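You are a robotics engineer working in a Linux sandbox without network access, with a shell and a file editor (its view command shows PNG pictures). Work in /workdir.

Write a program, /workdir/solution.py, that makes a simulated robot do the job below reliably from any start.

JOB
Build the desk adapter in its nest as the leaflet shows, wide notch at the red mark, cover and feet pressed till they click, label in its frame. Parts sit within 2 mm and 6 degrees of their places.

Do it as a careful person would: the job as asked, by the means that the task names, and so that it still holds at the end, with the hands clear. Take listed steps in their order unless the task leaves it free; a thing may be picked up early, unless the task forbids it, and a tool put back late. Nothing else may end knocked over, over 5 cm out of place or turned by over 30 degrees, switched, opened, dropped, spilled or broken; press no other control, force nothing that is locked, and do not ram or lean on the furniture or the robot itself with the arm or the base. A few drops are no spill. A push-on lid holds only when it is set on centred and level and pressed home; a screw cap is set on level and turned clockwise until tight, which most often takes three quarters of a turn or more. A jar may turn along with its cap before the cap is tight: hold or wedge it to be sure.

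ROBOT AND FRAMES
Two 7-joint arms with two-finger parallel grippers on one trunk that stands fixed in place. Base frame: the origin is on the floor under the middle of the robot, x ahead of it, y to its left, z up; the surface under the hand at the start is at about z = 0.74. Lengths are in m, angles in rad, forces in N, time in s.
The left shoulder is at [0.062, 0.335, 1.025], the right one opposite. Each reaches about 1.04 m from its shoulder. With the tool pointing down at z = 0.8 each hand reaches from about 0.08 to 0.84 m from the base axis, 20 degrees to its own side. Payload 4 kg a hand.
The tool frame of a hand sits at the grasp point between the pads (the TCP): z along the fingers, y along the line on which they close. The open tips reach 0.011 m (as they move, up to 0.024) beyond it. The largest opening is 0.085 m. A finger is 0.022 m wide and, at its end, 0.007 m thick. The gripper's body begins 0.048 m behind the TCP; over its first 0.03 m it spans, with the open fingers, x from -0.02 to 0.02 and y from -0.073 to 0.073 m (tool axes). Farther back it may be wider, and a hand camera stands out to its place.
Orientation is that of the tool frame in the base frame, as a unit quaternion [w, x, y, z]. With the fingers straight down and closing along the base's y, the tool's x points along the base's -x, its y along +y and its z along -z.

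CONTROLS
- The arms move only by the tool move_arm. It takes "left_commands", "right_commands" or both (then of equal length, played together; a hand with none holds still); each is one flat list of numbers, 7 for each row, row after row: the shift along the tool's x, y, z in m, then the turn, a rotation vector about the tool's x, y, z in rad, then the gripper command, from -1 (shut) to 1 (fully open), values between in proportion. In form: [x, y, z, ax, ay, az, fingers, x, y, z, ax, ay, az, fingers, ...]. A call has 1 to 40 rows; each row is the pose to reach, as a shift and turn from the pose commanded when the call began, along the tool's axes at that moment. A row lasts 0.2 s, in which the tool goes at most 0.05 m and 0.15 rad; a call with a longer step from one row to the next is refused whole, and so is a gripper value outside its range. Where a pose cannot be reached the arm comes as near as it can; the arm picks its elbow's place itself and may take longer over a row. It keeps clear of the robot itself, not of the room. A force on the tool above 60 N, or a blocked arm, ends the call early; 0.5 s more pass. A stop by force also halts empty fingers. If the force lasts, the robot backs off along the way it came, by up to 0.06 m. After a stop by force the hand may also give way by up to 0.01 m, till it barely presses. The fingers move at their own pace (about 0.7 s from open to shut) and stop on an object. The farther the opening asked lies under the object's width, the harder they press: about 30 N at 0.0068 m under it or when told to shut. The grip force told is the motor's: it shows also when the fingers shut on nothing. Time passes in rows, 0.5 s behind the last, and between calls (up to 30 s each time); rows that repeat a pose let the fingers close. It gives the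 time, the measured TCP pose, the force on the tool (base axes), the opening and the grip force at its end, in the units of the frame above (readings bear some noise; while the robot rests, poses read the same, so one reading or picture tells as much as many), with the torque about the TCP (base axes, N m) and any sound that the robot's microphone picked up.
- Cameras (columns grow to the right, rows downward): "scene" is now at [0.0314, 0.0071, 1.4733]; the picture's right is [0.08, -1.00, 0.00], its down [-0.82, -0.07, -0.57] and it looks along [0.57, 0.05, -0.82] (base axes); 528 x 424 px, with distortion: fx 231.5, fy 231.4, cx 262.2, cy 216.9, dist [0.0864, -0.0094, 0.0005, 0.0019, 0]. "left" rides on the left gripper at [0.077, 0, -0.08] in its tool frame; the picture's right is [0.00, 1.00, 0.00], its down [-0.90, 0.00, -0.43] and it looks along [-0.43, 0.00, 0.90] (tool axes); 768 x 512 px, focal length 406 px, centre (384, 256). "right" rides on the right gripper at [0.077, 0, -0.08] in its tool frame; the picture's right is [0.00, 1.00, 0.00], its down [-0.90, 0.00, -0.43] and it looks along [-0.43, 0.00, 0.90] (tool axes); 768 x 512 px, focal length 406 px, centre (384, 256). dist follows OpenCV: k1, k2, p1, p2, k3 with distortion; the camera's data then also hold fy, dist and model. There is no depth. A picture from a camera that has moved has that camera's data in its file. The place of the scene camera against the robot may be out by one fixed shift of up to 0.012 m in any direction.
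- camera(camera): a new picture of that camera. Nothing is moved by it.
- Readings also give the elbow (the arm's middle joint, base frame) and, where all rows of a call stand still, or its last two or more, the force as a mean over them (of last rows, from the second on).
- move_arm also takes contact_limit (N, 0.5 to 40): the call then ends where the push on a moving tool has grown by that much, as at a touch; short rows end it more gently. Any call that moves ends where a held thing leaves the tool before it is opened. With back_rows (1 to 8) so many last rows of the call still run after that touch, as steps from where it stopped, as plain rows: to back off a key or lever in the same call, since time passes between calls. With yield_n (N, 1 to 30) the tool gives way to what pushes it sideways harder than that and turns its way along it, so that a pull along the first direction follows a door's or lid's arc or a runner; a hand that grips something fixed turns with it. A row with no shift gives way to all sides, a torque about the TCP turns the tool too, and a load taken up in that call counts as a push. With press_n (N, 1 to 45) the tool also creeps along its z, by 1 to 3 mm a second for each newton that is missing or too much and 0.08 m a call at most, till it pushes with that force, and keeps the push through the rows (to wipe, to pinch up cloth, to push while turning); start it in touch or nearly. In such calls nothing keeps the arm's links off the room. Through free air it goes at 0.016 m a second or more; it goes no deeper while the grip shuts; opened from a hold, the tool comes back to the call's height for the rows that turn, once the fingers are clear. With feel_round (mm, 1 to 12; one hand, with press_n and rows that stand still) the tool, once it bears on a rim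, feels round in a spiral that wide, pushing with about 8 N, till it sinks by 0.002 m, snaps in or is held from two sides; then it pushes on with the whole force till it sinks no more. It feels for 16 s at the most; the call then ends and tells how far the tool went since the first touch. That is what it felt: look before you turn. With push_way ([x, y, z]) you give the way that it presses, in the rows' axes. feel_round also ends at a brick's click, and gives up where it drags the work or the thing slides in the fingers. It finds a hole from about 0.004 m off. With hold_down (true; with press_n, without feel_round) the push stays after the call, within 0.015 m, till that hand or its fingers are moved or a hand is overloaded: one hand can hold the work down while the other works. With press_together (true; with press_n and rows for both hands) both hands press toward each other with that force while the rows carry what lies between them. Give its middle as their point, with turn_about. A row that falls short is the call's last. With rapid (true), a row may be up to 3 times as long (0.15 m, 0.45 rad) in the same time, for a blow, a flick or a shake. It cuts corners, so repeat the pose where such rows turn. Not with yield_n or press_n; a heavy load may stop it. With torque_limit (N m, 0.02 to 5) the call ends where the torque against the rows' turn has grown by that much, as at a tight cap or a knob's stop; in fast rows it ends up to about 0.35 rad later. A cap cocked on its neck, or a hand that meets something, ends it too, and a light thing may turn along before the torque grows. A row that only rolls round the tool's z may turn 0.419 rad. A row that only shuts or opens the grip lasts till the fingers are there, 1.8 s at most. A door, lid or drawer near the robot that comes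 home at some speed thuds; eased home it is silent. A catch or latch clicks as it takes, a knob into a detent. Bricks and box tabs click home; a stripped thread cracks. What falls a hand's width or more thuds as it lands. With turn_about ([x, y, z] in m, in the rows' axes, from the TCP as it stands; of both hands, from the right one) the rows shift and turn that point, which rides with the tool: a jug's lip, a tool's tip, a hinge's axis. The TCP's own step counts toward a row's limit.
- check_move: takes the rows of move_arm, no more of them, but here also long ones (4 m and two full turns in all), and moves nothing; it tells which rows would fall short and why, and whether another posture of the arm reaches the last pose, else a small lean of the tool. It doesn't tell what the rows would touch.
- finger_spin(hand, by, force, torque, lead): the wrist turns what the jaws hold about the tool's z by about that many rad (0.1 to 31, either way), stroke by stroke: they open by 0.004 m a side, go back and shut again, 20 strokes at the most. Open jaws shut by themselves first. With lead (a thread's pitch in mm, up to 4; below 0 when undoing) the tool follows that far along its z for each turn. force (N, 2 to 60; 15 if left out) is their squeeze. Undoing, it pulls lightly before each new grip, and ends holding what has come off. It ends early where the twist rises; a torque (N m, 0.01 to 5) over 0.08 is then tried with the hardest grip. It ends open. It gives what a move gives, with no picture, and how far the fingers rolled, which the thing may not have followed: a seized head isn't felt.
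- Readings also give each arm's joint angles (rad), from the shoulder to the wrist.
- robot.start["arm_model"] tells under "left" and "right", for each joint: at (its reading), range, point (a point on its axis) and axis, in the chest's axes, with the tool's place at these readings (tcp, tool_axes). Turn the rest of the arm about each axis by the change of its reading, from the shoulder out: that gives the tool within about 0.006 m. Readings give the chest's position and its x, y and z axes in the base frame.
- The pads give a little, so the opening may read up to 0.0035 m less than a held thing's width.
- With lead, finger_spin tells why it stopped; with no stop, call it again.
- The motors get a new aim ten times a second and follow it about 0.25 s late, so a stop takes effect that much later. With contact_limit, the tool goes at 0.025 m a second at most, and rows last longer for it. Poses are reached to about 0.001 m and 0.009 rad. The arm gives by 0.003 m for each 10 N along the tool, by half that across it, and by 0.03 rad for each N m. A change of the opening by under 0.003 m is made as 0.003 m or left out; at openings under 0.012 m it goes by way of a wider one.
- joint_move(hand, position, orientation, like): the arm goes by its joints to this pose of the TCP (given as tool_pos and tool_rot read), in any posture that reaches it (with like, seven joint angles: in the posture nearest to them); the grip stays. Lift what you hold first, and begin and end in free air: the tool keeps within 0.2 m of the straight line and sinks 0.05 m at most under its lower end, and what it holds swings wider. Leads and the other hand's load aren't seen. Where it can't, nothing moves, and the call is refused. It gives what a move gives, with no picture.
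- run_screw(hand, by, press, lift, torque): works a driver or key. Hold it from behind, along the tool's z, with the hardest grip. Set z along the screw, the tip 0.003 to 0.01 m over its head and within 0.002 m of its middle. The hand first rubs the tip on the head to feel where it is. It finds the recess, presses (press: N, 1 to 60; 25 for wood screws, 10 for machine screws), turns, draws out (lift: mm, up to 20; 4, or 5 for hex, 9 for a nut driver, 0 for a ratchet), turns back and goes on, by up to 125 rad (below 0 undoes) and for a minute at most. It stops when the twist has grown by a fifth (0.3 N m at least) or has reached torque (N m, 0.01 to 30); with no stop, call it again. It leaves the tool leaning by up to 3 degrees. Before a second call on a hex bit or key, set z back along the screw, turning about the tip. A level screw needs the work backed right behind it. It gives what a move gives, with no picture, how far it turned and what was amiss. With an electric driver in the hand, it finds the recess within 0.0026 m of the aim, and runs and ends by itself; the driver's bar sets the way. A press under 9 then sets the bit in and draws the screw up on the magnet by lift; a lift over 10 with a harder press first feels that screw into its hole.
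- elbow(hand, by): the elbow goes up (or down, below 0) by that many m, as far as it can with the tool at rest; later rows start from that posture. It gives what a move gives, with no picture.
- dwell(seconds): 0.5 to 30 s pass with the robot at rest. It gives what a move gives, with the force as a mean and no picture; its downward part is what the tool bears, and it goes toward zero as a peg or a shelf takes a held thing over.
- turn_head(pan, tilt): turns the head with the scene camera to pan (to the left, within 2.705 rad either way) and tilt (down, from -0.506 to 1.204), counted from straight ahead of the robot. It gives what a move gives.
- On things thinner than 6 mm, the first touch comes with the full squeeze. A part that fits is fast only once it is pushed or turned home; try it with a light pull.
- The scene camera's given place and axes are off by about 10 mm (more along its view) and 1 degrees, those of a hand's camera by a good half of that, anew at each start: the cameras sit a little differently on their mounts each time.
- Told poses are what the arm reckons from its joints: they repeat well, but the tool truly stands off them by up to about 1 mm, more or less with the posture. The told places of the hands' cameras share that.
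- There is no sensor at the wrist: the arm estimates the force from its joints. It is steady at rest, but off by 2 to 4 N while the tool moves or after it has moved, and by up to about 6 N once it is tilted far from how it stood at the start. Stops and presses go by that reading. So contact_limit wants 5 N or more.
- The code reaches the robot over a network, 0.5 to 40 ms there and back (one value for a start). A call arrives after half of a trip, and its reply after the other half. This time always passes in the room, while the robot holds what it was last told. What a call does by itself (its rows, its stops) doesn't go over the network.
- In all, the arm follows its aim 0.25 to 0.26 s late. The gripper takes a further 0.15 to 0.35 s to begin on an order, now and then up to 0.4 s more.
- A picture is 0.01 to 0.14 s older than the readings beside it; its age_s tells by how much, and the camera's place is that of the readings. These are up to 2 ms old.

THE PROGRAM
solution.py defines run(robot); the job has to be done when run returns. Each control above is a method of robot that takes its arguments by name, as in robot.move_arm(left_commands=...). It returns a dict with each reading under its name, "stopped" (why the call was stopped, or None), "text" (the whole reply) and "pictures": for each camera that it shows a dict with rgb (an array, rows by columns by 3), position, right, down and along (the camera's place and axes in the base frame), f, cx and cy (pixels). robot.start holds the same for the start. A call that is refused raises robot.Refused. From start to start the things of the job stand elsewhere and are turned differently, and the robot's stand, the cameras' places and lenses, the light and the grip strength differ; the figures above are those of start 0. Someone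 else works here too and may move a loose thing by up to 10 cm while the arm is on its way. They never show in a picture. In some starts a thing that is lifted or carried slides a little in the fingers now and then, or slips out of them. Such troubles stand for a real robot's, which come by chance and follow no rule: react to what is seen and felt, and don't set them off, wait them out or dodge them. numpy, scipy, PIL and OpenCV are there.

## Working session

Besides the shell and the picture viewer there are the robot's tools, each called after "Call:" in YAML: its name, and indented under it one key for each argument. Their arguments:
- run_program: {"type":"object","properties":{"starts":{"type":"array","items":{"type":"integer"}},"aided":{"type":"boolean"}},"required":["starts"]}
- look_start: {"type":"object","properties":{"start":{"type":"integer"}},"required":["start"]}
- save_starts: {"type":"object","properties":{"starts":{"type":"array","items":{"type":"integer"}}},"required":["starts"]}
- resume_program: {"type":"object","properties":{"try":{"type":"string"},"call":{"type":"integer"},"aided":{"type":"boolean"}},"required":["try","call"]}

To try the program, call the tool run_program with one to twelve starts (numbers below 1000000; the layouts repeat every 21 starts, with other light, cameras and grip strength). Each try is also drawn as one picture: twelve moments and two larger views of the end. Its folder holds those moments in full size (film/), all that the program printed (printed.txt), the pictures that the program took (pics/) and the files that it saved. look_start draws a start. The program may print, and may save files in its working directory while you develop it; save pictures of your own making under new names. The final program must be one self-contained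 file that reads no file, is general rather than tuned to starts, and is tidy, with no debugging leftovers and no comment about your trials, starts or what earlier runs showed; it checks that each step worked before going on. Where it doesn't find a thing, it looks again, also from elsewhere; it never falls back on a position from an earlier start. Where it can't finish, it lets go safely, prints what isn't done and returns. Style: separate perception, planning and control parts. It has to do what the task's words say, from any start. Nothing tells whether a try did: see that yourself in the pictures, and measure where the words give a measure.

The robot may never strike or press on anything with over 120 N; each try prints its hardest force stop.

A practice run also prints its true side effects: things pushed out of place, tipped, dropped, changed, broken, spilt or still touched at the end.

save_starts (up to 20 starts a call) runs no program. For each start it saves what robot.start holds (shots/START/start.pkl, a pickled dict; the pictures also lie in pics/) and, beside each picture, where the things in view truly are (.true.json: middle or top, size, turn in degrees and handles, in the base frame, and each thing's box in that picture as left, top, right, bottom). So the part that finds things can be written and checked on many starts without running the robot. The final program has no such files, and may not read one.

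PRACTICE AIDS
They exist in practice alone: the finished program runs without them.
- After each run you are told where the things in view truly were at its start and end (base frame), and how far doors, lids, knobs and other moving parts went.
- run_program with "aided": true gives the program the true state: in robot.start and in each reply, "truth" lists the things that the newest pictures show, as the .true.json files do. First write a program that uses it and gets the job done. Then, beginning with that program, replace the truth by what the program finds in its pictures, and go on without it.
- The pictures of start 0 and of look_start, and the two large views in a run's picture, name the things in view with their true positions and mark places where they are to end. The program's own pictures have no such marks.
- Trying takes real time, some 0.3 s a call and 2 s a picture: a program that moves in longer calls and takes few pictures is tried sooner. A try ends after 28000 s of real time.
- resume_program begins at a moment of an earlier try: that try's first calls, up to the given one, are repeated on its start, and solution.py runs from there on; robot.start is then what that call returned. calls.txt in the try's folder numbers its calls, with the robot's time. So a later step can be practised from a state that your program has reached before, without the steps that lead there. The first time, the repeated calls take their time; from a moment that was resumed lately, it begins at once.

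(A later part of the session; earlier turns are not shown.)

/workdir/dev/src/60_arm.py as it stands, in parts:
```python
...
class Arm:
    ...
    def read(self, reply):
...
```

Call:
run_program:
  starts: [185,162,163,168,171,178]

```text
start 185: the program ran to its end; ended at 765 s after 480 calls; force stops 0; side effects: none; picture: runs/058_start185/film.png
truly, at the start (base frame, m): lower shell middle [0.463, -0.072, 0.749], turned 37.0 degrees; shield channel middle [0.649, -0.122, 0.752], turned -15.0 degrees; finished circuit board middle [0.433, -0.247, 0.75], turned 96.0 degrees; grey inlet middle [0.768, -0.292, 0.752], turned 139.0 degrees; orange output block middle [0.69, -0.215, 0.752], turned -26.0 degrees; blue thermal pad middle [0.726, 0.152, 0.759], turned -85.0 degrees; copper shield can middle [0.796, -0.063, 0.752], turned 14.0 degrees; rating label middle [0.469, 0.315, 0.816], turned -103.0 degrees; desk adapter cover middle [0.459, 0.087, 0.75], turned 105.0 degrees; rubber foot middle [0.748, 0.31, 0.746], turned -90.0 degrees; rubber foot middle [0.731, -0.11, 0.746], turned 175.0 degrees; rubber foot middle [0.737, -0.045, 0.746], turned 13.0 degrees; rubber foot middle [0.603, 0.167, 0.746], turned 121.0 degrees; label feeder middle [0.523, 0.303, 0.777], turned -103.0 degrees; small parts holder middle [0.722, 0.196, 0.749], turned -85.0 degrees; mains inlet middle [0.582, 0.458, 0.758], turned -90.0 degrees
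truly, at the end (base frame, m): lower shell middle [0.661, 0.035, 0.761], turned -90.0 degrees; rating label middle [0.662, 0.034, 0.791], turned -90.0 degrees; desk adapter cover middle [0.661, 0.035, 0.78], turned -90.0 degrees; rubber foot middle [0.71, 0.053, 0.793], turned -69.0 degrees; rubber foot middle [0.71, 0.015, 0.793], turned 128.0 degrees; rubber foot middle [0.612, 0.016, 0.793], turned -57.0 degrees; rubber foot middle [0.612, 0.054, 0.793], turned 30.0 degrees; label feeder middle [0.523, 0.303, 0.777], turned -103.0 degrees; mains inlet middle [0.582, 0.458, 0.758], turned -90.0 degrees; blue film capacitor middle [0.582, 0.548, 0.757], turned -90.0 degrees; brown capacitor middle [0.646, 0.471, 0.764], turned -90.0 degrees; pink parts holder middle [0.65, 0.503, 0.745], turned -90.0 degrees; yellow transformer middle [0.712, 0.465, 0.762], turned -90.0 degrees; heat sink middle [0.712, 0.545, 0.762], turned -90.0 degrees
real 1055 todo 0 slips 0 aside 2 about 0 surveys 1

start 162: the program ran to its end; ended at 756 s after 441 calls; force stops 0; side effects: none; picture: runs/058_start162/film.png
truly, at the start (base frame, m): lower shell middle [0.365, 0.092, 0.749], turned -25.0 degrees; shield channel middle [0.6, -0.156, 0.752], turned 76.0 degrees; finished circuit board middle [0.701, -0.03, 0.75], turned -29.0 degrees; grey inlet middle [0.682, -0.24, 0.752], turned -154.0 degrees; orange output block middle [0.736, -0.149, 0.752], turned -45.0 degrees; blue thermal pad middle [0.725, 0.184, 0.759], turned -88.0 degrees; copper shield can middle [0.553, -0.07, 0.752], turned 132.0 degrees; rating label middle [0.51, 0.374, 0.816], turned -97.0 degrees; desk adapter cover middle [0.519, 0.217, 0.75], turned 69.0 degrees;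 rubber foot middle [0.65, 0.253, 0.746], turned 92.0 degrees; rubber foot middle [0.657, 0.3, 0.746], turned 70.0 degrees; rubber foot middle [0.654, 0.201, 0.746], turned -140.0 degrees; rubber foot middle [0.394, 0.28, 0.746], turned 59.0 degrees; label feeder middle [0.564, 0.367, 0.777], turned -97.0 degrees; mains inlet middle [0.532, 0.508, 0.758], turned -90.0 degrees; small parts holder middle [0.723, 0.229, 0.749], turned -88.0 degrees
truly, at the end (base frame, m): lower shell middle [0.611, 0.085, 0.761], turned -90.0 degrees; rating label middle [0.611, 0.085, 0.791], turned -92.0 degrees; desk adapter cover middle [0.611, 0.085, 0.78], turned -90.0 degrees; rubber foot middle [0.561, 0.066, 0.793], turned -3.0 degrees; rubber foot middle [0.659, 0.065, 0.793], turned -65.0 degrees; rubber foot middle [0.562, 0.104, 0.793], turned -117.0 degrees; rubber foot middle [0.66, 0.103, 0.793], turned -33.0 degrees; mains inlet middle [0.532, 0.508, 0.758], turned -90.0 degrees; green capacitor middle [0.532, 0.553, 0.76], turned -90.0 degrees; label feeder middle [0.564, 0.367, 0.777], turned -97.0 degrees; blue film capacitor middle [0.532, 0.598, 0.757], turned -90.0 degrees; brown capacitor middle [0.596, 0.521, 0.764], turned -90.0 degrees; pink parts holder middle [0.6, 0.553, 0.745], turned -90.0 degrees; yellow transformer middle [0.662, 0.515, 0.762], turned -90.0 degrees; heat sink middle [0.662, 0.595, 0.762], turned -90.0 degrees
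real 1073 todo 0 slips 0 aside 1 about 1 surveys 1

start 163: the program ran to its end; ended at 555 s after 358 calls; force stops 0; side effects: none; picture: runs/058_start163/film.png
truly, at the start (base frame, m): lower shell middle [0.464, -0.103, 0.749], turned 97.0 degrees; shield channel middle [0.661, -0.232, 0.752], turned -144.0 degrees; finished circuit board middle [0.42, -0.223, 0.75], turned -88.0 degrees; grey inlet middle [0.738, -0.086, 0.752], turned 178.0 degrees; orange output block middle [0.728, -0.21, 0.752], turned 179.0 degrees; blue thermal pad middle [0.752, 0.17, 0.759], turned -91.0 degrees; copper shield can middle [0.642, -0.323, 0.752], turned 170.0 degrees; rating label middle [0.554, 0.32, 0.816], turned -106.0 degrees; desk adapter cover middle [0.587, 0.163, 0.75], turned 110.0 degrees; rubber foot middle [0.688, 0.109, 0.746], turned 51.0 degrees; rubber foot middle [0.501, 0.061, 0.746], turned 157.0 degrees; rubber foot middle [0.584, -0.067, 0.746], turned 49.0 degrees; label feeder middle [0.606, 0.304, 0.777], turned -106.0 degrees
truly, at the end (base frame, m): lower shell middle [0.661, 0.034, 0.761], turned -90.0 degrees; rating label middle [0.66, 0.035, 0.791], turned -93.0 degrees; desk adapter cover middle [0.661, 0.034, 0.78], turned -90.0 degrees; rubber foot middle [0.71, 0.053, 0.793], turned 138.0 degrees; rubber foot middle [0.612, 0.054, 0.793], turned 63.0 degrees; rubber foot middle [0.71, 0.015, 0.793], turned 9.0 degrees; rubber foot middle [0.612, 0.016, 0.793], turned -45.0 degrees; mains inlet middle [0.582, 0.458, 0.758], turned -90.0 degrees; green capacitor middle [0.582, 0.503, 0.76], turned -90.0 degrees; blue film capacitor middle [0.582, 0.548, 0.757], turned -90.0 degrees; label feeder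 middle [0.606, 0.304, 0.777], turned -107.0 degrees; brown capacitor middle [0.646, 0.471, 0.764], turned -90.0 degrees; green capacitor middle [0.646, 0.551, 0.76], turned -90.0 degrees; pink parts holder middle [0.65, 0.503, 0.745], turned -90.0 degrees; yellow transformer middle [0.712, 0.465, 0.762], turned -90.0 degrees; heat sink middle [0.712, 0.545, 0.762], turned -90.0 degrees
real 799 todo 0 slips 0 aside 0 about 0 surveys 1

start 168: the program ran to its end; ended at 577 s after 377 calls; force stops 0; side effects: none; picture: runs/058_start168/film.png
truly, at the start (base frame, m): lower shell middle [0.424, -0.122, 0.749], turned 119.0 degrees; shield channel middle [0.697, -0.167, 0.752], turned -123.0 degrees; finished circuit board middle [0.403, -0.001, 0.75], turned 62.0 degrees; grey inlet middle [0.737, 0.03, 0.752], turned 7.0 degrees; orange output block middle [0.737, -0.069, 0.752], turned 153.0 degrees; blue thermal pad middle [0.706, 0.192, 0.759], turned -88.0 degrees; copper shield can middle [0.538, -0.197, 0.752], turned 22.0 degrees; rating label middle [0.529, 0.361, 0.816], turned -88.0 degrees; desk adapter cover middle [0.416, 0.137, 0.75], turned 26.0 degrees; rubber foot middle [0.584, 0.256, 0.746], turned -26.0 degrees; rubber foot middle [0.602, -0.015, 0.746], turned 26.0 degrees; rubber foot middle [0.503, 0.225, 0.746], turned -3.0 degrees; rubber foot middle [0.721, 0.37, 0.746], turned -37.0 degrees; label feeder middle [0.584, 0.362, 0.777], turned -88.0 degrees; small parts holder middle [0.705, 0.237, 0.749], turned -88.0 degrees; mains inlet middle [0.532, 0.508, 0.758], turned -90.0 degrees
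truly, at the end (base frame, m): lower shell middle [0.611, 0.085, 0.761], turned -90.0 degrees; rating label middle [0.61, 0.085, 0.791], turned -91.0 degrees; desk adapter cover middle [0.611, 0.085, 0.78], turned -90.0 degrees; rubber foot middle [0.562, 0.065, 0.793], turned -119.0 degrees; rubber foot middle [0.66, 0.066, 0.793], turned -67.0 degrees; rubber foot middle [0.561, 0.103, 0.793], turned -95.0 degrees; rubber foot middle [0.659, 0.104, 0.793], turned -128.0 degrees; mains inlet middle [0.532, 0.508, 0.758], turned -90.0 degrees; green capacitor middle [0.532, 0.553, 0.76], turned -90.0 degrees; label feeder middle [0.584, 0.362, 0.777], turned -88.0 degrees; blue film capacitor middle [0.532, 0.598, 0.757], turned -90.0 degrees; brown capacitor middle [0.596, 0.521, 0.764], turned -90.0 degrees; pink parts holder middle [0.6, 0.553, 0.745], turned -90.0 degrees; yellow transformer middle [0.662, 0.515, 0.762], turned -90.0 degrees; heat sink middle [0.662, 0.595, 0.762], turned -90.0 degrees
real 794 todo 0 slips 2 aside 0 about 2 surveys 1

start 171: the program ran to its end; ended at 2249 s after 1196 calls; force stops 0; side effects: none; picture: runs/058_start171/film.png
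truly, at the start (base frame, m): lower shell middle [0.794, -0.209, 0.749], turned -165.0 degrees; shield channel middle [0.785, 0.043, 0.752], turned -93.0 degrees; finished circuit board middle [0.494, -0.148, 0.75], turned -49.0 degrees; grey inlet middle [0.56, -0.244, 0.752], turned -147.0 degrees; orange output block middle [0.795, -0.063, 0.752], turned -53.0 degrees; blue thermal pad middle [0.664, 0.248, 0.759], turned -97.0 degrees; copper shield can middle [0.474, 0.045, 0.752], turned -161.0 degrees; rating label middle [0.47, 0.345, 0.816], turned -80.0 degrees; desk adapter cover middle [0.488, 0.196, 0.75], turned 174.0 degrees; rubber foot middle [0.528, 0.029, 0.746], turned 110.0 degrees; rubber foot middle [0.589, 0.007, 0.746], turned -43.0 degrees; rubber foot middle [0.563, 0.114, 0.746], turned 119.0 degrees; label feeder middle [0.524, 0.355, 0.777], turned -80.0 degrees; small parts holder middle [0.669, 0.293, 0.749], turned -97.0 degrees
truly, at the end (base frame, m): lower shell middle [0.661, 0.085, 0.761], turned -90.0 degrees; rating label middle [0.661, 0.085, 0.791], turned -90.0 degrees; desk adapter cover middle [0.661, 0.085, 0.78], turned -89.0 degrees; rubber foot middle [0.612, 0.065, 0.793], turned 151.0 degrees; rubber foot middle [0.611, 0.103, 0.793], turned 125.0 degrees; rubber foot middle [0.709, 0.104, 0.793], turned -93.0 degrees; rubber foot middle [0.71, 0.066, 0.793], turned 176.0 degrees; label feeder middle [0.524, 0.355, 0.777], turned -79.0 degrees; mains inlet middle [0.582, 0.508, 0.758], turned -90.0 degrees; brown capacitor middle [0.646, 0.521, 0.764], turned -90.0 degrees; pink parts holder middle [0.65, 0.553, 0.745], turned -90.0 degrees; yellow transformer middle [0.712, 0.515, 0.762], turned -90.0 degrees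; small parts holder middle [0.669, 0.293, 0.749], turned -97.0 degrees; heat sink middle [0.712, 0.595, 0.762], turned -90.0 degrees
real 3194 todo 0 slips 2 aside 8 about 5 surveys 3

start 178: the program ran to its end; ended at 622 s after 399 calls; force stops 0; side effects: none; picture: runs/058_start178/film.png
truly, at the start (base frame, m): lower shell middle [0.525, -0.196, 0.749], turned -51.0 degrees; shield channel middle [0.613, -0.366, 0.752], turned -176.0 degrees; finished circuit board middle [0.539, -0.352, 0.75], turned -10.0 degrees; grey inlet middle [0.657, -0.258, 0.752], turned 21.0 degrees; orange output block middle [0.455, -0.051, 0.752], turned -178.0 degrees; blue thermal pad middle [0.715, 0.095, 0.759], turned -90.0 degrees; copper shield can middle [0.712, -0.145, 0.752], turned -111.0 degrees; rating label middle [0.456, 0.235, 0.816], turned -72.0 degrees; desk adapter cover middle [0.45, 0.089, 0.75], turned 63.0 degrees; rubber foot middle [0.604, 0.144, 0.746], turned -68.0 degrees; rubber foot middle [0.502, 0.001, 0.746], turned -10.0 degrees; rubber foot middle [0.663, 0.302, 0.746], turned -39.0 degrees; rubber foot middle [0.627, 0.212, 0.746], turned 104.0 degrees; label feeder middle [0.509, 0.253, 0.777], turned -72.0 degrees; small parts holder middle [0.715, 0.14, 0.749], turned -90.0 degrees; mains inlet middle [0.532, 0.408, 0.758], turned -90.0 degrees
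truly, at the end (base frame, m): lower shell middle [0.611, -0.015, 0.761], turned -90.0 degrees; grey inlet middle [0.665, -0.015, 0.767], turned -90.0 degrees; rating label middle [0.611, -0.015, 0.791], turned -92.0 degrees; desk adapter cover middle [0.611, -0.015, 0.78], turned -90.0 degrees; rubber foot middle [0.562, 0.004, 0.793], turned -161.0 degrees; rubber foot middle [0.562, -0.034, 0.793], turned -80.0 degrees; rubber foot middle [0.66, 0.004, 0.793], turned -128.0 degrees; rubber foot middle [0.66, -0.034, 0.793], turned 40.0 degrees; green capacitor middle [0.532, 0.453, 0.76], turned -90.0 degrees; mains inlet middle [0.532, 0.408, 0.758], turned -90.0 degrees; blue film capacitor middle [0.532, 0.498, 0.757], turned -90.0 degrees; brown capacitor middle [0.596, 0.421, 0.764], turned -90.0 degrees; label feeder middle [0.509, 0.253, 0.777], turned -72.0 degrees; green capacitor middle [0.596, 0.501, 0.76], turned -90.0 degrees; pink parts holder middle [0.6, 0.453, 0.745], turned -90.0 degrees; yellow transformer middle [0.662, 0.415, 0.762], turned -90.0 degrees
real 921 todo 0 slips 0 aside 0 about 1 surveys 1
```

```bash
cd /workdir/dev; for s in 185 162 163 168 171 178; do echo == $s; sed -n '/=== LABEL/,$p' /workdir/runs/058_start$s/log.txt | grep 'L pin\|L peel\|inspect' | cut -c1-75; done; for s in 185 162 171; do echo "== $s"; grep -n '=== STEP\|ASIDE\|SLIP\|survey' /workdir/runs/058_start$s/log.txt | cut -c1-60 | tr '\n' ';' | sed 's/  */ /g'; echo; done
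```

```text
== 185
 453   707 L pin [0.07 0.72 0.33] F [-2.7  1.8  9.7]
 458   714 L peel True
 479   761 inspect True [ 0.38  1.2   0.08 -0.01 -0.    0.23] m0.99 free [-
== 162
 414   703 L pin [0.24 0.72 0.54] F [-4.5  0.9 10.2]
 419   710 L peel True
 440   753 inspect True [-0.26  0.31  0.03 -0.   -0.   -1.59] m0.99 free [-
== 163
 316   482 L pin [-0.57  1.53 -0.12] F [-1.3  1.7  9.4]
 329   496 L pin [-0.23  0.49  0.24] F [-1.3  3.5  9.7]
 334   503 L peel True
 355   549 inspect True [-0.64  0.01 -0.03  0.01 -0.   -2.47] m0.99 free [-
== 168
 348   522 L pin [-0.31 -0.21  0.24] F [-1.4  0.7 10.1]
 353   529 L peel True
 376   573 inspect True [-0.65 -0.73  0.07 -0.01 -0.01 -1.58] m0.99 free [ 
== 171
1156  2179 L pin [ 0.21  1.15 -1.17] F [-4.3  0.4  9.3]
1169  2193 L pin [-0.02  0.76  0.41] F [-2.6  0.7  9.6]
1174  2201 L peel True
1195  2246 inspect True [-0.25  0.68 -0.07  0.01 -0.   -0.4 ] m0.98 free [ 
== 178
 357   550 L pin [-1.23  0.51  5.09] F [-5.7  2.3  9.6]
 370   564 L pin [-0.15  0.02 -1.32] F [-3.8  1.6  9.6]
 375   572 L peel True
 398   618 inspect True [-0.15  0.   -0.05  0.01 -0.   -1.59] m0.99 free [-
== 185
3: 14 25 survey nest [660.15 34.86 740.31] y-90 t0 s0.8;4: 14 25 === STEP 0 lower shell;18: 33 70 === STEP 1 shield channel;30: 52 96 ASIDE;44: 78 133 ASIDE;83: 142 226 === STEP 2 circuit board;96: 164 263 === STEP 3 output block;109: 184 291 === STEP 4 inlet;127: 221 348 === STEP 5 thermal pad;144: 252 392 === STEP 6 shield can;156: 272 422 === STEP 7 cover;176: 305 468 === STEP 8 rubber foot;189: 327 498 === STEP 9 rubber foot;202: 349 528 === STEP 10 rubber foot;215: 370 555 === STEP 11 rubber foot;
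== 162
3: 14 25 survey nest [610.33 84.96 739.86] y-90 t0 s0.8;4: 14 25 === STEP 0 lower shell;16: 34 70 === STEP 1 shield channel;41: 64 135 ASIDE;66: 99 196 === STEP 2 circuit board;78: 118 218 === STEP 3 output block;115: 192 393 === STEP 4 inlet;127: 212 420 === STEP 5 thermal pad;139: 233 452 === STEP 6 shield can;151: 252 475 === STEP 7 cover;168: 277 511 === STEP 8 rubber foot;187: 307 555 === STEP 9 rubber foot;206: 336 592 === STEP 10 rubber foot;225: 367 629 === STEP 11 rubber foot;
== 171
3: 14 25 survey nest [659.98 85.24 735.53] y-90 t0 s0.9;4: 14 25 === STEP 0 lower shell;71: 75 196 ASIDE;82: 98 236 ASIDE;95: 125 273 === STEP 1 shield channel;107: 145 295 === STEP 2 circuit board;119: 166 328 === STEP 3 output block;141: 193 360 === STEP 4 inlet;163: 225 429 ASIDE;190: 269 525 === STEP 5 thermal pad;211: 305 609 === STEP 6 shield can;219: 320 633 ASIDE;232: 346 670 === STEP 7 cover;240: 362 695 SLIP cover [489.31 198.87 750.8 ] y174 t0 s0.;251: 386 732 ASIDE;277: 431 808 === STEP 8 rubber foot;301: 479 890 === STEP 9 rubber foot;339: 594 1088 survey nest [658.72 85.69 735.01] y-90 t0 s0;360: 657 1209 SLIP foot [547.41 34.14 799. ] y38 t40 s0.7;382: 711 1298 === STEP 10 rubber foot;407: 763 1375 === STEP 11 rubber foot;440: 885 1571 survey nest [658.4 85.54 735.5 ] y-90 t0 s0;499: 993 1823 ASIDE;544:1040 1943 ASIDE;593:1087 2061 ASIDE;
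```

```bash
cd /workdir/dev; sed -n '1,95p' /workdir/runs/058_start171/log.txt | cut -c1-175
```

```text
  14    25 mount left True [  1.3    4.11 -14.11  -0.29   0.16   0.39]
  14    25 mount right True [ 0.33  3.8  12.46  0.16  0.2   0.1 ]
  14    25 survey nest [659.98  85.24 735.53] y-90 t0 s0.90 m0.18; feeder [528.91 354.61 739.15] y-80 t0 s0.84 m0.33; cover [488.37 196.45 737.74] y-6 t0 s0.89 m0.00; shell [ 
  14    25 === STEP 0 lower shell
  16    48 close True shell [ 792.91 -208.33  740.11] y-165 t0 s0.82 m0.11
  16    48 plan ('RAKE', 'right', array([ 0.78, -0.21,  0.77]), array([ 0.69, -0.22,  0.77]))
  19    55  probe True F [ 0.6 -1.8  0. ] end [0.5  0.44 0.32]
  20    59  probe True F [ 0.7 -0.8 -0.1] end [ 0.43 -0.2   1.26]
  24    64 ABOUT shell [ 714.91 -224.08  739.7 ] y-172 t0 s0.80 m0.08
  28    72 close True shell [ 714.93 -224.34  739.86] y-172 t0 s0.78 m0.10
  28    72 plan ('right', 'final', 'lean 8/8 roll 0 head 0 open 16')
  32    77  probe True F [ 1.2 -0.1 -0.5] end [0.63 0.04 0.28]
  34    79  held m0.52 [-0.03 -0.03 -0.31  0.26 -0.15  0.03] marks 299
  35    80 pick True w 58.0 shell [ 715.18 -224.17  755.71] y-172 t0 s0.78 m0.10
  37    84  NEST NOT SEEN
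  37    84  miss [ 0.12  0.25 25.77  0.19 -0.01  0.03] lag [-0.26  0.12 -0.76] k0.85 base [ 0.  0. -0.]
  39    85  NEST NOT SEEN
  39    85  miss [-0.04  0.52 16.26  0.11 -0.01 -0.01] lag [-0.8   0.08 -0.02] k0.86 base [ 0.  0. -0.]
      #40 {'contact_limit': 7} stopped in row 10 (right hand): the force on the tool changed by as much as was asked; the commanded pose now lies on the row's line, as far alo
  40    88  probe False F [-0.7 -0.4  2. ] end [0.47 0.54 6.85]
  41    88  NEST NOT SEEN
  41    88  miss [-0.44 -0.4   4.85  0.02 -0.02 -0.04] lag [ 0.33  0.19 -0.39] k0.87 base [ 0.  0. -0.]
  43    89  NEST NOT SEEN
  43    89  miss [-0.13 -0.27  8.39 -0.1  -0.03 -0.04] lag [ 0.13  0.5  -0.54] k0.86 base [ 0.  0. -0.]
  45    90  NEST NOT SEEN
  45    90  miss [-0.12 -0.27  8.29 -0.1  -0.04 -0.05] lag [ 0.32  0.36 -0.95] k0.87 base [ 0.  0. -0.]
      #46 {'contact_limit': 7} stopped in row 5 (right hand): the force on the tool changed by as much as was asked; the commanded pose now lies on the row's line, as far alon
  46    92  probe False F [-1.7 -1.7  1.8] end [-0.52 -0.4   7.54]
  47    92  NEST NOT SEEN
  47    92  miss [ 0.09 -0.06  4.88 -0.    0.01 -0.04] lag [-0.26  0.13 -0.08] k0.85 base [ 0.  0. -0.]
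      #48 {'press_n': 13, 'feel_round': 2} the right tool went since the first touch: [0.0, 0.0001, -0.0003]
  49   109  SLID m0.62 [-0.15  0.01 -0.3  -0.26  0.14  0.32] marks 316
  49   109  NEST NOT SEEN
  49   109  miss [-0.31 -0.44  4.5   0.28  0.22  0.4 ] lag [ 0.18  0.05 -3.31] k0.44 base [ 0.  0. -0.]
      #50 {'press_n': 13, 'feel_round': 2} the right tool went since the first touch: [-0.0009, -0.0004, 0.0]
  51   126  NEST NOT SEEN
  51   126  miss [ 0.14 -1.22  4.68  0.29  0.11 -0.12] lag [ 0.08 -0.11 -3.07] k0.98 base [ 0.  0. -0.]
  53   127  NEST NOT SEEN
  53   127  miss [ 0.15 -1.19  4.77  0.31  0.1  -0.12] lag [ 0.06 -0.11  2.91] k0.99 base [ 0.  0. -0.]
  55   128  NEST NOT SEEN
  55   128  miss [ 0.15 -1.24  6.97  0.03 -0.05 -0.11] lag [1.31 0.03 4.  ] k0.98 base [ 0.  0. -0.]
      #56 {'contact_limit': 7} stopped in row 6 (right hand): the force on the tool changed by as much as was asked; the commanded pose now lies on the row's line, as far alon
  56   130  probe False F [-0.4  1.6  0.3] end [-2.02  0.    2.82]
  57   130  NEST NOT SEEN
  57   130  miss [ 0.25 -1.34  4.59  0.28  0.11 -0.1 ] lag [ 0.11  0.27 -0.32] k0.98 base [ 0.  0. -0.]
      #58 {'press_n': 13, 'feel_round': 2} the right tool went since the first touch: [0.0012, 0.0003, 0.0] | stopped in row 2 (right hand): it sank and bears again, or is hel
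  59   136  NEST NOT SEEN
  59   136  miss [-0.08 -0.06  4.4  -0.34 -0.04 -0.14] lag [-0.04 -0.1   0.19] k0.78 base [ 0.  0. -0.]
      #60 {'press_n': 13, 'feel_round': 2} the right tool went since the first touch: [-0.0007, -0.0005, -0.0005]
  61   153  SLID m0.58 [-0.26  0.01 -0.77  0.06  0.63 -0.08] marks 306
  61   153  NEST NOT SEEN
  61   153  miss [-0.45 -0.97  4.85  0.36 -0.05 -0.56] lag [-0.2  -0.1  -0.22] k0.09 base [ 0.  0. -0.]
  63   154  NEST NOT SEEN
  63   154  miss [-0.5  -1.11  5.12  0.64 -0.19 -0.76] lag [ 0.05 -0.21  2.73] k0.89 base [ 0.  0. -0.]
  65   155  NEST NOT SEEN
  65   155  miss [-0.23 -1.09  8.38 -0.11  0.04 -0.73] lag [ 1.1  -0.44  2.61] k0.90 base [ 0.  0. -0.]
      #66 {'contact_limit': 7} stopped in row 6 (right hand): the force on the tool changed by as much as was asked; the commanded pose now lies on the row's line, as far alon
  66   157  probe False F [1.7 0.4 1.8] end [-1.81  0.45  3.92]
  67   157  NEST NOT SEEN
  67   157  miss [-0.02 -1.55  4.63  0.11 -0.05 -0.52] lag [ 0.36  0.09 -0.05] k0.90 base [ 0.  0. -0.]
      #68 {'press_n': 13, 'feel_round': 2} the right tool went since the first touch: [0.001, 0.0005, -0.0007]
  69   174  SLID m0.59 [ 0.03  0.05 -0.64  0.25  0.59 -1.64] marks 294
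  69   174  NEST NOT SEEN
  69   174  miss [-0.13 -0.46  4.54  0.29 -0.01 -0.65] lag [-0.4   0.03 -3.62] k0.33 base [ 0.  0. -0.]
      #70 {'press_n': 13, 'feel_round': 2} the right tool went since the first touch: [0.0002, 0.0, -0.0016]
  71   192  NEST NOT SEEN
  71   192  miss [-0.19 -0.36  2.89  0.07 -0.02 -3.74] lag [ 0.12  0.21 -3.57] k0.17 base [ 0.  0. -0.]
  73   193  NEST NOT SEEN
  73   193  miss [-0.32 -0.36  3.13  0.06  0.43 -3.7 ] lag [0.12 0.26 2.75] k0.15 base [ 0.  0. -0.]
  75   196 set_in False click False
  75   196 ASIDE
  77   200  SLID m0.52 [-0.52  0.02 -1.34  0.23  0.43 -0.87] marks 317
      #79 {'contact_limit': 5} stopped in row 4 (right hand): the force on the tool changed by as much as was asked; the commanded pose now lies on the row's line, as far alon
  79   204  probe False F [ 0.5 -1.4  1.6] end [ 0.73 -1.28  2.12]
  85   212 close True shell [415.49 -60.57 739.53] y-0 t0 s0.81 m0.10
  85   212 plan ('left', 'final', 'lean -0/-0 roll -0 head 0 open 16')
  91   225  probe True F [2.  0.2 3.9] end [-1.66 -1.17 -1.2 ]
  93   227  held m0.66 [-0.48  0.02  0.56 -0.06 -0.14 -0.25] marks 406
  94   229 pick True w 58.0 shell [417.78 -63.72 750.29] y-0 t0 s0.81 m0.10
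  96   232  miss [-0.63 -2.03 24.57  0.18  0.14  0.15] lag [ 3.8  -0.73  0.47] k0.89 base [0. 0. 0.]
  98   236 set_in False click False
  98   236 ASIDE
 102   242  probe True F [1.3 0.2 2.4] end [ 1.53 -0.63 -0.23]
 108   250 close True shell [401.9  -52.48 735.48] y-0 t0 s0.90 m0.12
 108   250 plan ('left', 'final', 'lean 0/-0 roll -0 head 0 open 16')
 112   257  probe True F [ 1.4 -1.1  2.7] end [ 1.7  -0.91 -0.24]
 114   259  held m0.63 [-0.1   0.01  0.06  0.12 -0.03  0.11] marks 405
 115   260 pick True w 58.0 shell [404.21 -54.96 750.76] y-0 t0 s0.90 m0.12
 117   264  miss [ 0.43  0.27 25.2   0.26 -0.26 -0.2 ] lag [-0.39  0.25 -0.17] k0.86 base [-0.  0.  0.]
 119   265  miss [ 0.21 -0.47 16.92 -0.28  0.16 -0.2 ] lag [0.16 0.47 0.04] k0.87 base [ 0. -0.  0.]
 120   268  probe True F [-1.2  0.6  5.1] end [ 0.4  -0.34  1.78]
 121   268  miss [ 0.08  0.44 -0.1  -0.01 -0.05 -0.18] lag [-0.44  0.6  -1.75] k0.83 base [ 0.  0. -0.]
 123   271 set_in True click False
 125   273 inspect True [ 0.06  0.33  0.06  0.02 -0.02 -0.18] m0.88 free [ 0.07  0.35  0.1   0.06 -0.06 -0.18] m0.88 tint 0.98/32
 125   273 === STEP 1 shield channel
```

```bash
cd /workdir/dev; sed -n '18,82p' /workdir/runs/058_start185/log.txt | cut -c1-150; echo; sed -n '16,45p' /workdir/runs/058_start162/log.txt | cut -c1-150
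```

```text
  33    70 === STEP 1 shield channel
  35    72 close True channel [ 648.83 -123.9   739.47] y165 t0 s0.82 m1.00
  35    72 plan ('right', 'final', 'lean 8/8 roll -0 head -0 open 16')
  39    79  probe True F [-1.2  1.   1.2] end [ 0.37 -0.71 -0.09]
  41    81  held m0.76 [ 0.34  0.04 -0.48  0.15  0.25  0.04] marks 66
  42    82 pick True w 50.8 channel [ 648.76 -122.73  755.47] y165 t1 s0.82 m1.00
  44    86  miss [ 1.02 -0.1  28.73 -0.    0.1  -0.03] lag [-0.05  1.29  0.73] k0.67 base [-0.09  0.21 -0.41]
  46    88  miss [ 0.04  0.86 22.79  0.01  0.07 -0.1 ] lag [-0.52  1.26  0.24] k0.68 base [-0.1   0.26 -0.41]
  47    91  probe False F [-2.3 -1.2  5.7] end [ 0.92 -0.98  4.61]
  48    91  miss [-0.63  1.    3.15  0.7   0.45 -0.1 ] lag [-0.57 -0.4   0.2 ] k0.79 base [-0.31  0.54 -0.38]
  50    92  miss [-0.49  0.93  3.42  0.44  0.35 -0.14] lag [-0.24 -0.12  2.87] k0.79 base [-0.26  0.52 -0.36]
  52    96 set_in False click False
  52    96 ASIDE
      #56 {'contact_limit': 5} stopped in row 4 (right hand): the force on the tool changed by as much as was asked; the commanded pose now lies on th
  56   103  probe False F [-0.8  0.7  1.8] end [0.21 1.94 3.33]
  60   107 close True channel [345.28 -60.5  739.69] y0 t0 s0.84 m1.00
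  60   107 plan ('left', 'final', 'lean 0/0 roll 0 head -0 open 16')
  65   117  probe True F [ 0.5  0.4 -0.2] end [ 0.66 -0.31 -0.71]
  67   119  held m0.73 [-0.52  0.07 -0.25 -0.22  0.26  0.03] marks 65
  68   120 pick True w 50.8 channel [344.95 -60.01 754.5 ] y-0 t1 s0.84 m1.00
  70   124  miss [ 0.29  2.39 30.78 -0.16 -0.16 -0.27] lag [-0.95 -0.44  0.03] k0.71 base [ 0.36 -0.17 -0.05]
  72   125  miss [ 0.03 -0.27 22.37 -0.09  0.31 -0.22] lag [-0.83  0.07 -0.74] k0.66 base [ 0.34 -0.16 -0.02]
  73   128  probe False F [-0.1  0.3  4.1] end [ 1.94 -0.87  5.52]
  74   128  miss [ 0.69  0.98  3.31  0.93 -0.31  0.16] lag [ 0.13 -0.17  0.02] k0.60 base [0.66 0.51 0.02]
  76   130  miss [ 0.53  0.87  3.58  0.7  -0.24  0.08] lag [ 0.14 -0.3   2.72] k0.63 base [0.54 0.53 0.  ]
  78   133 set_in False click False
  78   133 ASIDE
      #82 {'contact_limit': 5} stopped in row 4 (left hand): the force on the tool changed by as much as was asked; the commanded pose now lies on the
  82   140  probe False F [ 0.3 -1.7  0.2] end [-1.38  1.07  3.48]
  86   145 close True channel [344.48 -59.71 739.02] y0 t0 s0.79 m1.00
  86   145 plan ('left', 'final', 'lean 0/0 roll 0 head 0 open 16')
  90   149  probe True F [-0.6 -0.8  1.3] end [ 0.68 -0.33 -0.42]
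  92   151  held m0.70 [-0.1   0.04 -0.14 -0.03  0.16  0.19] marks 66
  93   152 pick True w 51.2 channel [344.76 -59.99 753.64] y0 t1 s0.79 m1.00
  95   156  miss [-0.2   0.27 30.    0.22 -0.03  0.32] lag [ 0.46 -1.29 -0.24] k0.64 base [-0.49 -0.22  0.2 ]
  97   157  miss [ 0.03  0.22 22.27 -0.3   0.03  0.15] lag [ 0.22 -1.31 -0.1 ] k0.53 base [-0.49 -0.22  0.22]
      #98 {'contact_limit': 7} stopped in row 14 (left hand): the force on the tool changed by as much as was asked; the commanded pose now lies on th
  98   160  probe False F [-1.   0.3  2. ] end [0.86 0.84 5.93]
  99   160  miss [ 0.31  0.46  4.1   0.09 -0.22  0.19] lag [-0.02  0.23 -0.4 ] k0.82 base [0.02 0.6  0.17]
 101   162  miss [ 0.22 -0.34  7.33  0.06  0.29  0.33] lag [ 1.04 -0.14 -0.35] k0.65 base [-0.67  0.29  0.04]
 103   163  miss [-0.14  0.65  6.98  0.04 -0.2  -0.1 ] lag [ 0.56 -0.6   0.14] k0.64 base [-0.63  0.28 -0.03]
 104   164  probe False F [-1.8  0.9  4.9] end [ 0.22 -0.06  5.59]
 105   164  miss [ 0.22  1.04  3.42  0.58 -0.51 -0.13] lag [ 0.02 -0.07 -0.16] k0.77 base [-0.27  0.69  0.01]
      #106 {'press_n': 13, 'feel_round': 2} the left tool went since the first touch: [-0.0012, 0.0, -0.0021]
 107   181  miss [ 0.22  0.98  1.33  0.8  -0.46 -1.16] lag [-0.01  0.08  0.19] k0.48 base [-0.27 -0.29 -0.38]
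 109   185 set_in True click False
 111   186 inspect False [ 0.05  1.23  2.09  3.14 -0.23 -0.67] m0.85 free [ 0.05  1.21  2.09  3.17 -0.24 -0.67] m0.85 tint 0.55/43
 113   191 inspect False [-0.29  2.35  1.89  3.48  0.99 -0.71] m0.78 free [-0.29  2.35  1.88  3.5   1.   -0.71] m0.78 tint 0.91/43
 115   194 inspect False [-0.19  1.97  2.39  2.85  0.12 -0.73] m0.75 free [-0.19  1.97  2.39  2.85  0.12 -0.74] m0.75 tint 0.97/29
 119   201 close True channel [660.99  36.3  756.47] y-91 t3 s0.73 m1.00
 119   201 plan ('left', 'final', 'lean 3/-0 roll -0 head -0 open 16')
 123   209  probe True F [ 0.1 -1.5  1.2] end [-0.86 -0.05 -1.29]
 125   210  held m0.77 [ 0.04  0.01  0.21 -0.06 -0.3  -0.27] marks 66
 126   212 pick True w 51.2 channel [660.16  36.03 771.16] y-91 t3 s0.73 m1.00
 128   213  miss [-0.08 -0.8  28.66 -0.2  -0.05 -0.3 ] lag [ 0.16 -0.09  0.57] k0.86 base [-0.62 -0.14 -0.08]
 130   214  miss [ 0.3   0.03 22.05 -0.23  0.03  0.16] lag [0.37 0.24 1.24] k0.89 base [-0.63 -0.14 -0.08]
      #131 {'contact_limit': 7} stopped in row 10 (left hand): the force on the tool changed by as much as was asked; the commanded pose now lies on t
 131   217  probe False F [-1.4 -1.2  0.3] end [-0.11 -1.01 15.24]
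 132   217  miss [ 0.46 -0.27 14.05 -0.01  0.01  0.15] lag [-0.16 -0.16 -0.25] k0.86 base [-0.14  0.38 -0.11]
 134   218  miss [-0.04 -0.78 17.94  0.01 -0.04  0.12] lag [ 0.31 -0.57 -0.77] k0.88 base [-0.15  0.34 -0.07]
 136   219  miss [ 0.02 -0.16 16.39 -0.01 -0.03  0.14] lag [ 0.45 -0.54 -0.28] k0.88 base [-0.17  0.36 -0.1 ]
 137   222  probe True F [-0.5 -0.7  2.4] end [-0.45 -0.06  2.51]
 138   222  miss [ 0.24 -0.2  -0.16 -0.02  0.09  0.08] lag [ 0.3  -0.55 -2.06] k0.82 base [-0.14  0.77 -0.  ]
 140   225 set_in True click False
 142   226 inspect True [ 0.07 -0.26  0.08  0.   -0.02 -0.46] m0.83 free [ 0.15 -0.3   0.13 -0.03 -0.29 -0.47] m0.83 tint 0.49/43

  34    70 === STEP 1 shield channel
  37    77 close True channel [ 601.09 -156.51  740.27] y76 t0 s0.80 m1.00
  37    77 plan ('right', 'final', 'lean 0/0 roll 0 head -0 open 16')
  41    82  probe True F [ 0.  -0.1  0.3] end [-0.01 -1.04 -0.07]
  43    84  held m0.79 [-0.84  0.01  0.29  0.05  0.47 -0.07] marks 65
  44    85 pick True w 50.7 channel [ 600.08 -156.75  755.33] y-104 t1 s0.80 m1.00
  46    88  miss [ 0.12 -1.73 28.16 -0.   -0.16 -0.05] lag [0.35 0.29 0.47] k0.88 base [ 0.33  0.53 -0.23]
  48    89  miss [-0.19  0.17 22.96 -0.08  0.31 -0.04] lag [0.42 0.58 0.26] k0.92 base [ 0.3   0.54 -0.24]
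      #49 {'contact_limit': 7} stopped in row 14 (right hand): the force on the tool changed by as much as was asked; the commanded pose now lies on t
  49    93  probe False F [ 0.7 -1.2  1.5] end [-0.02  0.33  5.29]
  50    93  miss [-0.48  0.7   3.65  0.53 -0.11 -0.01] lag [-0.07  0.11  0.05] k0.75 base [ 0.23  0.57 -0.25]
  52    94  miss [-0.36  0.13  6.65  0.03 -0.19  0.01] lag [ 0.22  0.1  -0.21] k0.91 base [ 0.26  0.59 -0.25]
  54    95  miss [ 0.57  0.21  7.29 -0.1   0.28  0.04] lag [-0.08  1.06 -0.21] k0.97 base [ 0.27  0.6  -0.29]
      #55 {'contact_limit': 7} stopped in row 5 (right hand): the force on the tool changed by as much as was asked; the commanded pose now lies on th
  55    97  probe False F [ 1.2 -1.4  0.9] end [ 0.19 -0.45  5.  ]
  56    97  SLID m0.75 [ 0.39  0.   -0.15 -0.03  0.73  0.08] marks 66
  56    97  miss [-0.17  1.22  3.09  1.41  0.06 -0.25] lag [ 0.31 -0.12 -0.14] k0.25 base [ 0.25  0.61 -0.22]
      #57 {'press_n': 13, 'feel_round': 2} the right tool went since the first touch: [-0.0006, -0.0003, -0.0016]
  58   114  SLID m0.72 [-0.16  0.01 -0.87  0.07  1.44 -0.13] marks 44
  58   114  miss [-0.1   1.26  1.73  2.53  0.44 -0.84] lag [-0.25 -0.06 -2.95] k0.27 base [0.59 0.68 0.  ]
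      #59 {'press_n': 13, 'feel_round': 2} the right tool went since the first touch: [0.0018, 0.0004, -0.0014]
  60   131  SLID m0.72 [-0.43  0.04 -1.68 -0.06  0.41 -0.32] marks 32
  60   131  miss [ 0.43  3.17  1.96  3.24  0.26 -0.18] lag [ 0.2   0.15 -3.09] k0.16 base [-0.2   0.24 -0.34]
  62   132  miss [-0.04  2.32  2.24  2.94  0.43 -1.01] lag [1.39 0.22 2.79] k1.00 base [ 0.25 -0.21 -0.41]
  64   135 set_in False click False
  64   135 ASIDE
  66   140  SLID m0.70 [-0.45  0.03  0.39 -0.62  0.53  0.09] marks 62
      #68 {'contact_limit': 5} stopped in row 4 (right hand): the force on the tool changed by as much as was asked; the commanded pose now lies on th
  68   143  probe False F [ 0.  -0.4  0.6] end [ 0.26 -0.64  3.09]
  72   148 close True channel [460.    -5.3  739.84] y-0 t0 s0.75 m1.00
```

```bash
cd /workdir/dev; cat > st4.py <<'EOF'
import re,glob,sys,numpy as np
kind=sys.argv[1]; rows=[]; seat=[]
V=lambda l,k='miss':np.array(re.search(k+r' \[(.*?)\]',l).group(1).split(),float)
for d in sorted(glob.glob('/workdir/runs/0*_start*')):
    if int(d.split('/')[-1][:3])<int(sys.argv[2]): continue
    try: L=open(d+'/log.txt').read()
    except: continue
    for blk in L.split('=== ')[1:]:
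        if kind not in blk.split('\n')[0]: continue
        ls=[l for l in blk.split('\n') if '#' not in l and 'SLID' not in l and 'NEST' not in l]; head=0
        for i,l in enumerate(ls):
            if ' plan ' in l and 'head' in l: head=float(re.search(r'head (\S+)',l).group(1))
            if ' probe ' in l and ' miss ' in ls[i-1] and ' miss ' in ls[i+1]: a=V(ls[i+1]); rows.append([*a[:3],a[5],head])
            if 'inspect True' in l: seat.append(V(l,'True'))
R=np.array(rows); S=np.array(seat); np.set_printoptions(precision=2,suppress=True,linewidth=170)
print('seated',len(S),S.mean(0),S.std(0)); print('heads',np.unique(abs(R[:,4]).round(-1),return_counts=True))
edges=eval(sys.argv[3])
for lo,hi in zip(edges,edges[1:]):
    m=(R[:,2]>=lo)&(R[:,2]<hi)
    if m.any(): print('z %s..%s n=%d'%(lo,hi,m.sum()),'x',np.percentile(R[m,0],[10,50,90]),'y',np.percentile(R[m,1],[10,50,90]),'yaw',np.percentile(R[m,3],[10,50,90]))
EOF
for k in shell channel board block inlet can cover foot; do echo "== $k"; python st4.py $k 28 '(-3,1.5,2.3,5,8,11,30)'; done; grep -n "def camera_mount" -B2 -A28 src/2*.py
```

```text
== shell
seated 37 [ 0.04  0.34 -0.    0.05 -0.01 -0.02] [0.3  0.26 0.09 0.04 0.01 0.18]
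heads (array([0.]), array([38]))
z -3..1.5 n=34 x [-0.35  0.03  0.38] y [0.1  0.46 0.58] yaw [-0.24 -0.04  0.25]
z 2.3..5 n=4 x [-0.31  0.03  0.2 ] y [-1.49 -0.87 -0.16] yaw [-0.39 -0.07 -0.04]
== channel
seated 37 [-0.08 -0.17 -0.05  0.01 -0.01 -0.04] [0.25 0.39 0.11 0.03 0.01 0.18]
heads (array([0.]), array([78]))
z -3..1.5 n=30 x [-0.33 -0.04  0.25] y [-0.38 -0.13  0.29] yaw [-0.16 -0.03  0.07]
z 1.5..2.3 n=7 x [-0.36  0.05  0.49] y [0.22 0.67 0.8 ] yaw [-0.23 -0.06  0.22]
z 2.3..5 n=30 x [-0.58  0.11  0.63] y [0.46 1.   1.4 ] yaw [-0.21 -0.02  0.19]
z 11..30 n=11 x [-1.13 -0.11  0.69] y [-0.22  0.42  1.09] yaw [-0.12  0.09  0.25]
== board
seated 37 [0.06 0.18 0.06 0.13 0.   0.06] [0.37 0.27 0.08 0.03 0.01 0.19]
heads (array([90.]), array([48]))
z -3..1.5 n=35 x [-0.26  0.08  0.48] y [0.05 0.42 0.58] yaw [-0.18  0.04  0.27]
z 2.3..5 n=2 x [-0.48  0.04  0.56] y [0.73 0.92 1.11] yaw [-0.09  0.    0.09]
z 5..8 n=1 x [0.01 0.01 0.01] y [1.1 1.1 1.1] yaw [-0.33 -0.33 -0.33]
z 11..30 n=10 x [-0.88  0.16  0.71] y [0.08 0.53 0.78] yaw [-0.13  0.04  0.24]
== block
seated 37 [-0.09  0.    0.04 -0.01 -0.   -0.28] [0.26 0.1  0.02 0.01 0.01 0.57]
heads (array([  0., 180.]), array([38,  2]))
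z -3..1.5 n=37 x [-0.43 -0.11  0.33] y [-1.07 -0.65  0.03] yaw [-0.31 -0.06  0.18]
z 5..8 n=1 x [-0.48 -0.48 -0.48] y [-0.46 -0.46 -0.46] yaw [-0.05 -0.05 -0.05]
z 8..11 n=1 x [-0.25 -0.25 -0.25] y [-0.21 -0.21 -0.21] yaw [0.29 0.29 0.29]
z 11..30 n=1 x [-0.4 -0.4 -0.4] y [-0.48 -0.48 -0.48] yaw [0.04 0.04 0.04]
== inlet
seated 36 [ 0.12 -0.03  0.07  0.    0.   -0.06] [0.21 0.23 0.03 0.01 0.   0.32]
heads (array([  0., 180.]), array([37,  3]))
z -3..1.5 n=35 x [-0.33  0.1   0.45] y [-0.09  0.3   0.6 ] yaw [-0.26  0.    0.17]
z 1.5..2.3 n=2 x [0.01 0.05 0.09] y [0.63 0.67 0.7 ] yaw [-0.17 -0.17 -0.16]
z 2.3..5 n=3 x [-0.32 -0.28 -0.21] y [0.23 0.46 1.12] yaw [-0.11 -0.09  0.33]
== can
seated 36 [ 0.39  0.24  0.04 -0.    0.04  0.05] [0.36 0.45 0.08 0.01 0.02 0.28]
heads (array([90.]), array([35]))
z -3..1.5 n=34 x [-0.39  0.03  0.56] y [-0.21  0.13  0.42] yaw [-0.37 -0.02  0.19]
z 1.5..2.3 n=1 x [0.47 0.47 0.47] y [0.27 0.27 0.27] yaw [-0.13 -0.13 -0.13]
== cover
seated 36 [ 0.1  -0.42 -0.18 -0.01  0.   -0.04] [0.43 0.59 0.15 0.04 0.03 0.26]
heads (array([  0., 180.]), array([48,  8]))
z -3..1.5 n=20 x [-0.19  0.1   0.38] y [-0.16  0.01  0.48] yaw [-0.3  -0.08  0.  ]
z 2.3..5 n=9 x [-0.07  0.27  0.39] y [-0.41 -0.21  0.29] yaw [-0.26 -0.05  0.15]
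z 5..8 n=7 x [-0.13  0.18  0.35] y [-0.61 -0.36  0.22] yaw [-0.29 -0.07  0.2 ]
z 8..11 n=18 x [-0.21  0.16  0.62] y [-0.03  0.43  0.59] yaw [-0.26  0.03  0.36]
z 11..30 n=2 x [0.13 0.15 0.18] y [0.96 0.96 0.97] yaw [-0.17 -0.01  0.16]
== foot
seated 177 [ 0.03  0.62  0.85 -0.    0.    0.  ] [0.19 0.38 0.39 0.01 0.01 0.  ]
heads (array([  0.,  20.,  40.,  50.,  70.,  90., 110., 140., 160., 180.]), array([88, 20, 13,  2, 11,  3, 13,  3,  4,  2]))
z -3..1.5 n=124 x [-0.3   0.03  0.36] y [0.05 0.48 0.82] yaw [0. 0. 0.]
z 1.5..2.3 n=11 x [-0.18  0.03  0.33] y [0.33 1.06 1.43] yaw [0. 0. 0.]
z 2.3..5 n=13 x [-0.55 -0.04  0.47] y [-0.69  0.53  1.41] yaw [0. 0. 0.]
z 5..8 n=8 x [-0.95  0.16  2.5 ] y [-0.33  0.2   2.64] yaw [-0.  0.  0.]
z 8..11 n=3 x [-0.17 -0.11  0.19] y [0.07 0.22 0.24] yaw [ 0.  0. -0.]
src/20_vision.py-197-
src/20_vision.py-198-
src/20_vision.py:199:def camera_mount(picture):
src/20_vision.py-200-    """Where the camera truly sits on the tool, from where it sees the fingers; None if it can't tell."""
src/20_vision.py-201-    shifts = grid(*[(0.021, 0.0015)] * 3) @ picture.tool[:3, :3].T
src/20_vision.py-202-    start = frame(shifts[picture.agreement(picture.fingers, picture.tool, shifts, 3.0, most=100).argmax()])
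src/20_vision.py-203-    fit = Fit(picture.fingers, start @ picture.tool, [picture], [0.008] * 3 + [0.012] * 3, (10, 5, 3, 2))
src/20_vision.py-204-    return inv(fit.T) @ picture.pose if fit.match > 0.6 else None
```

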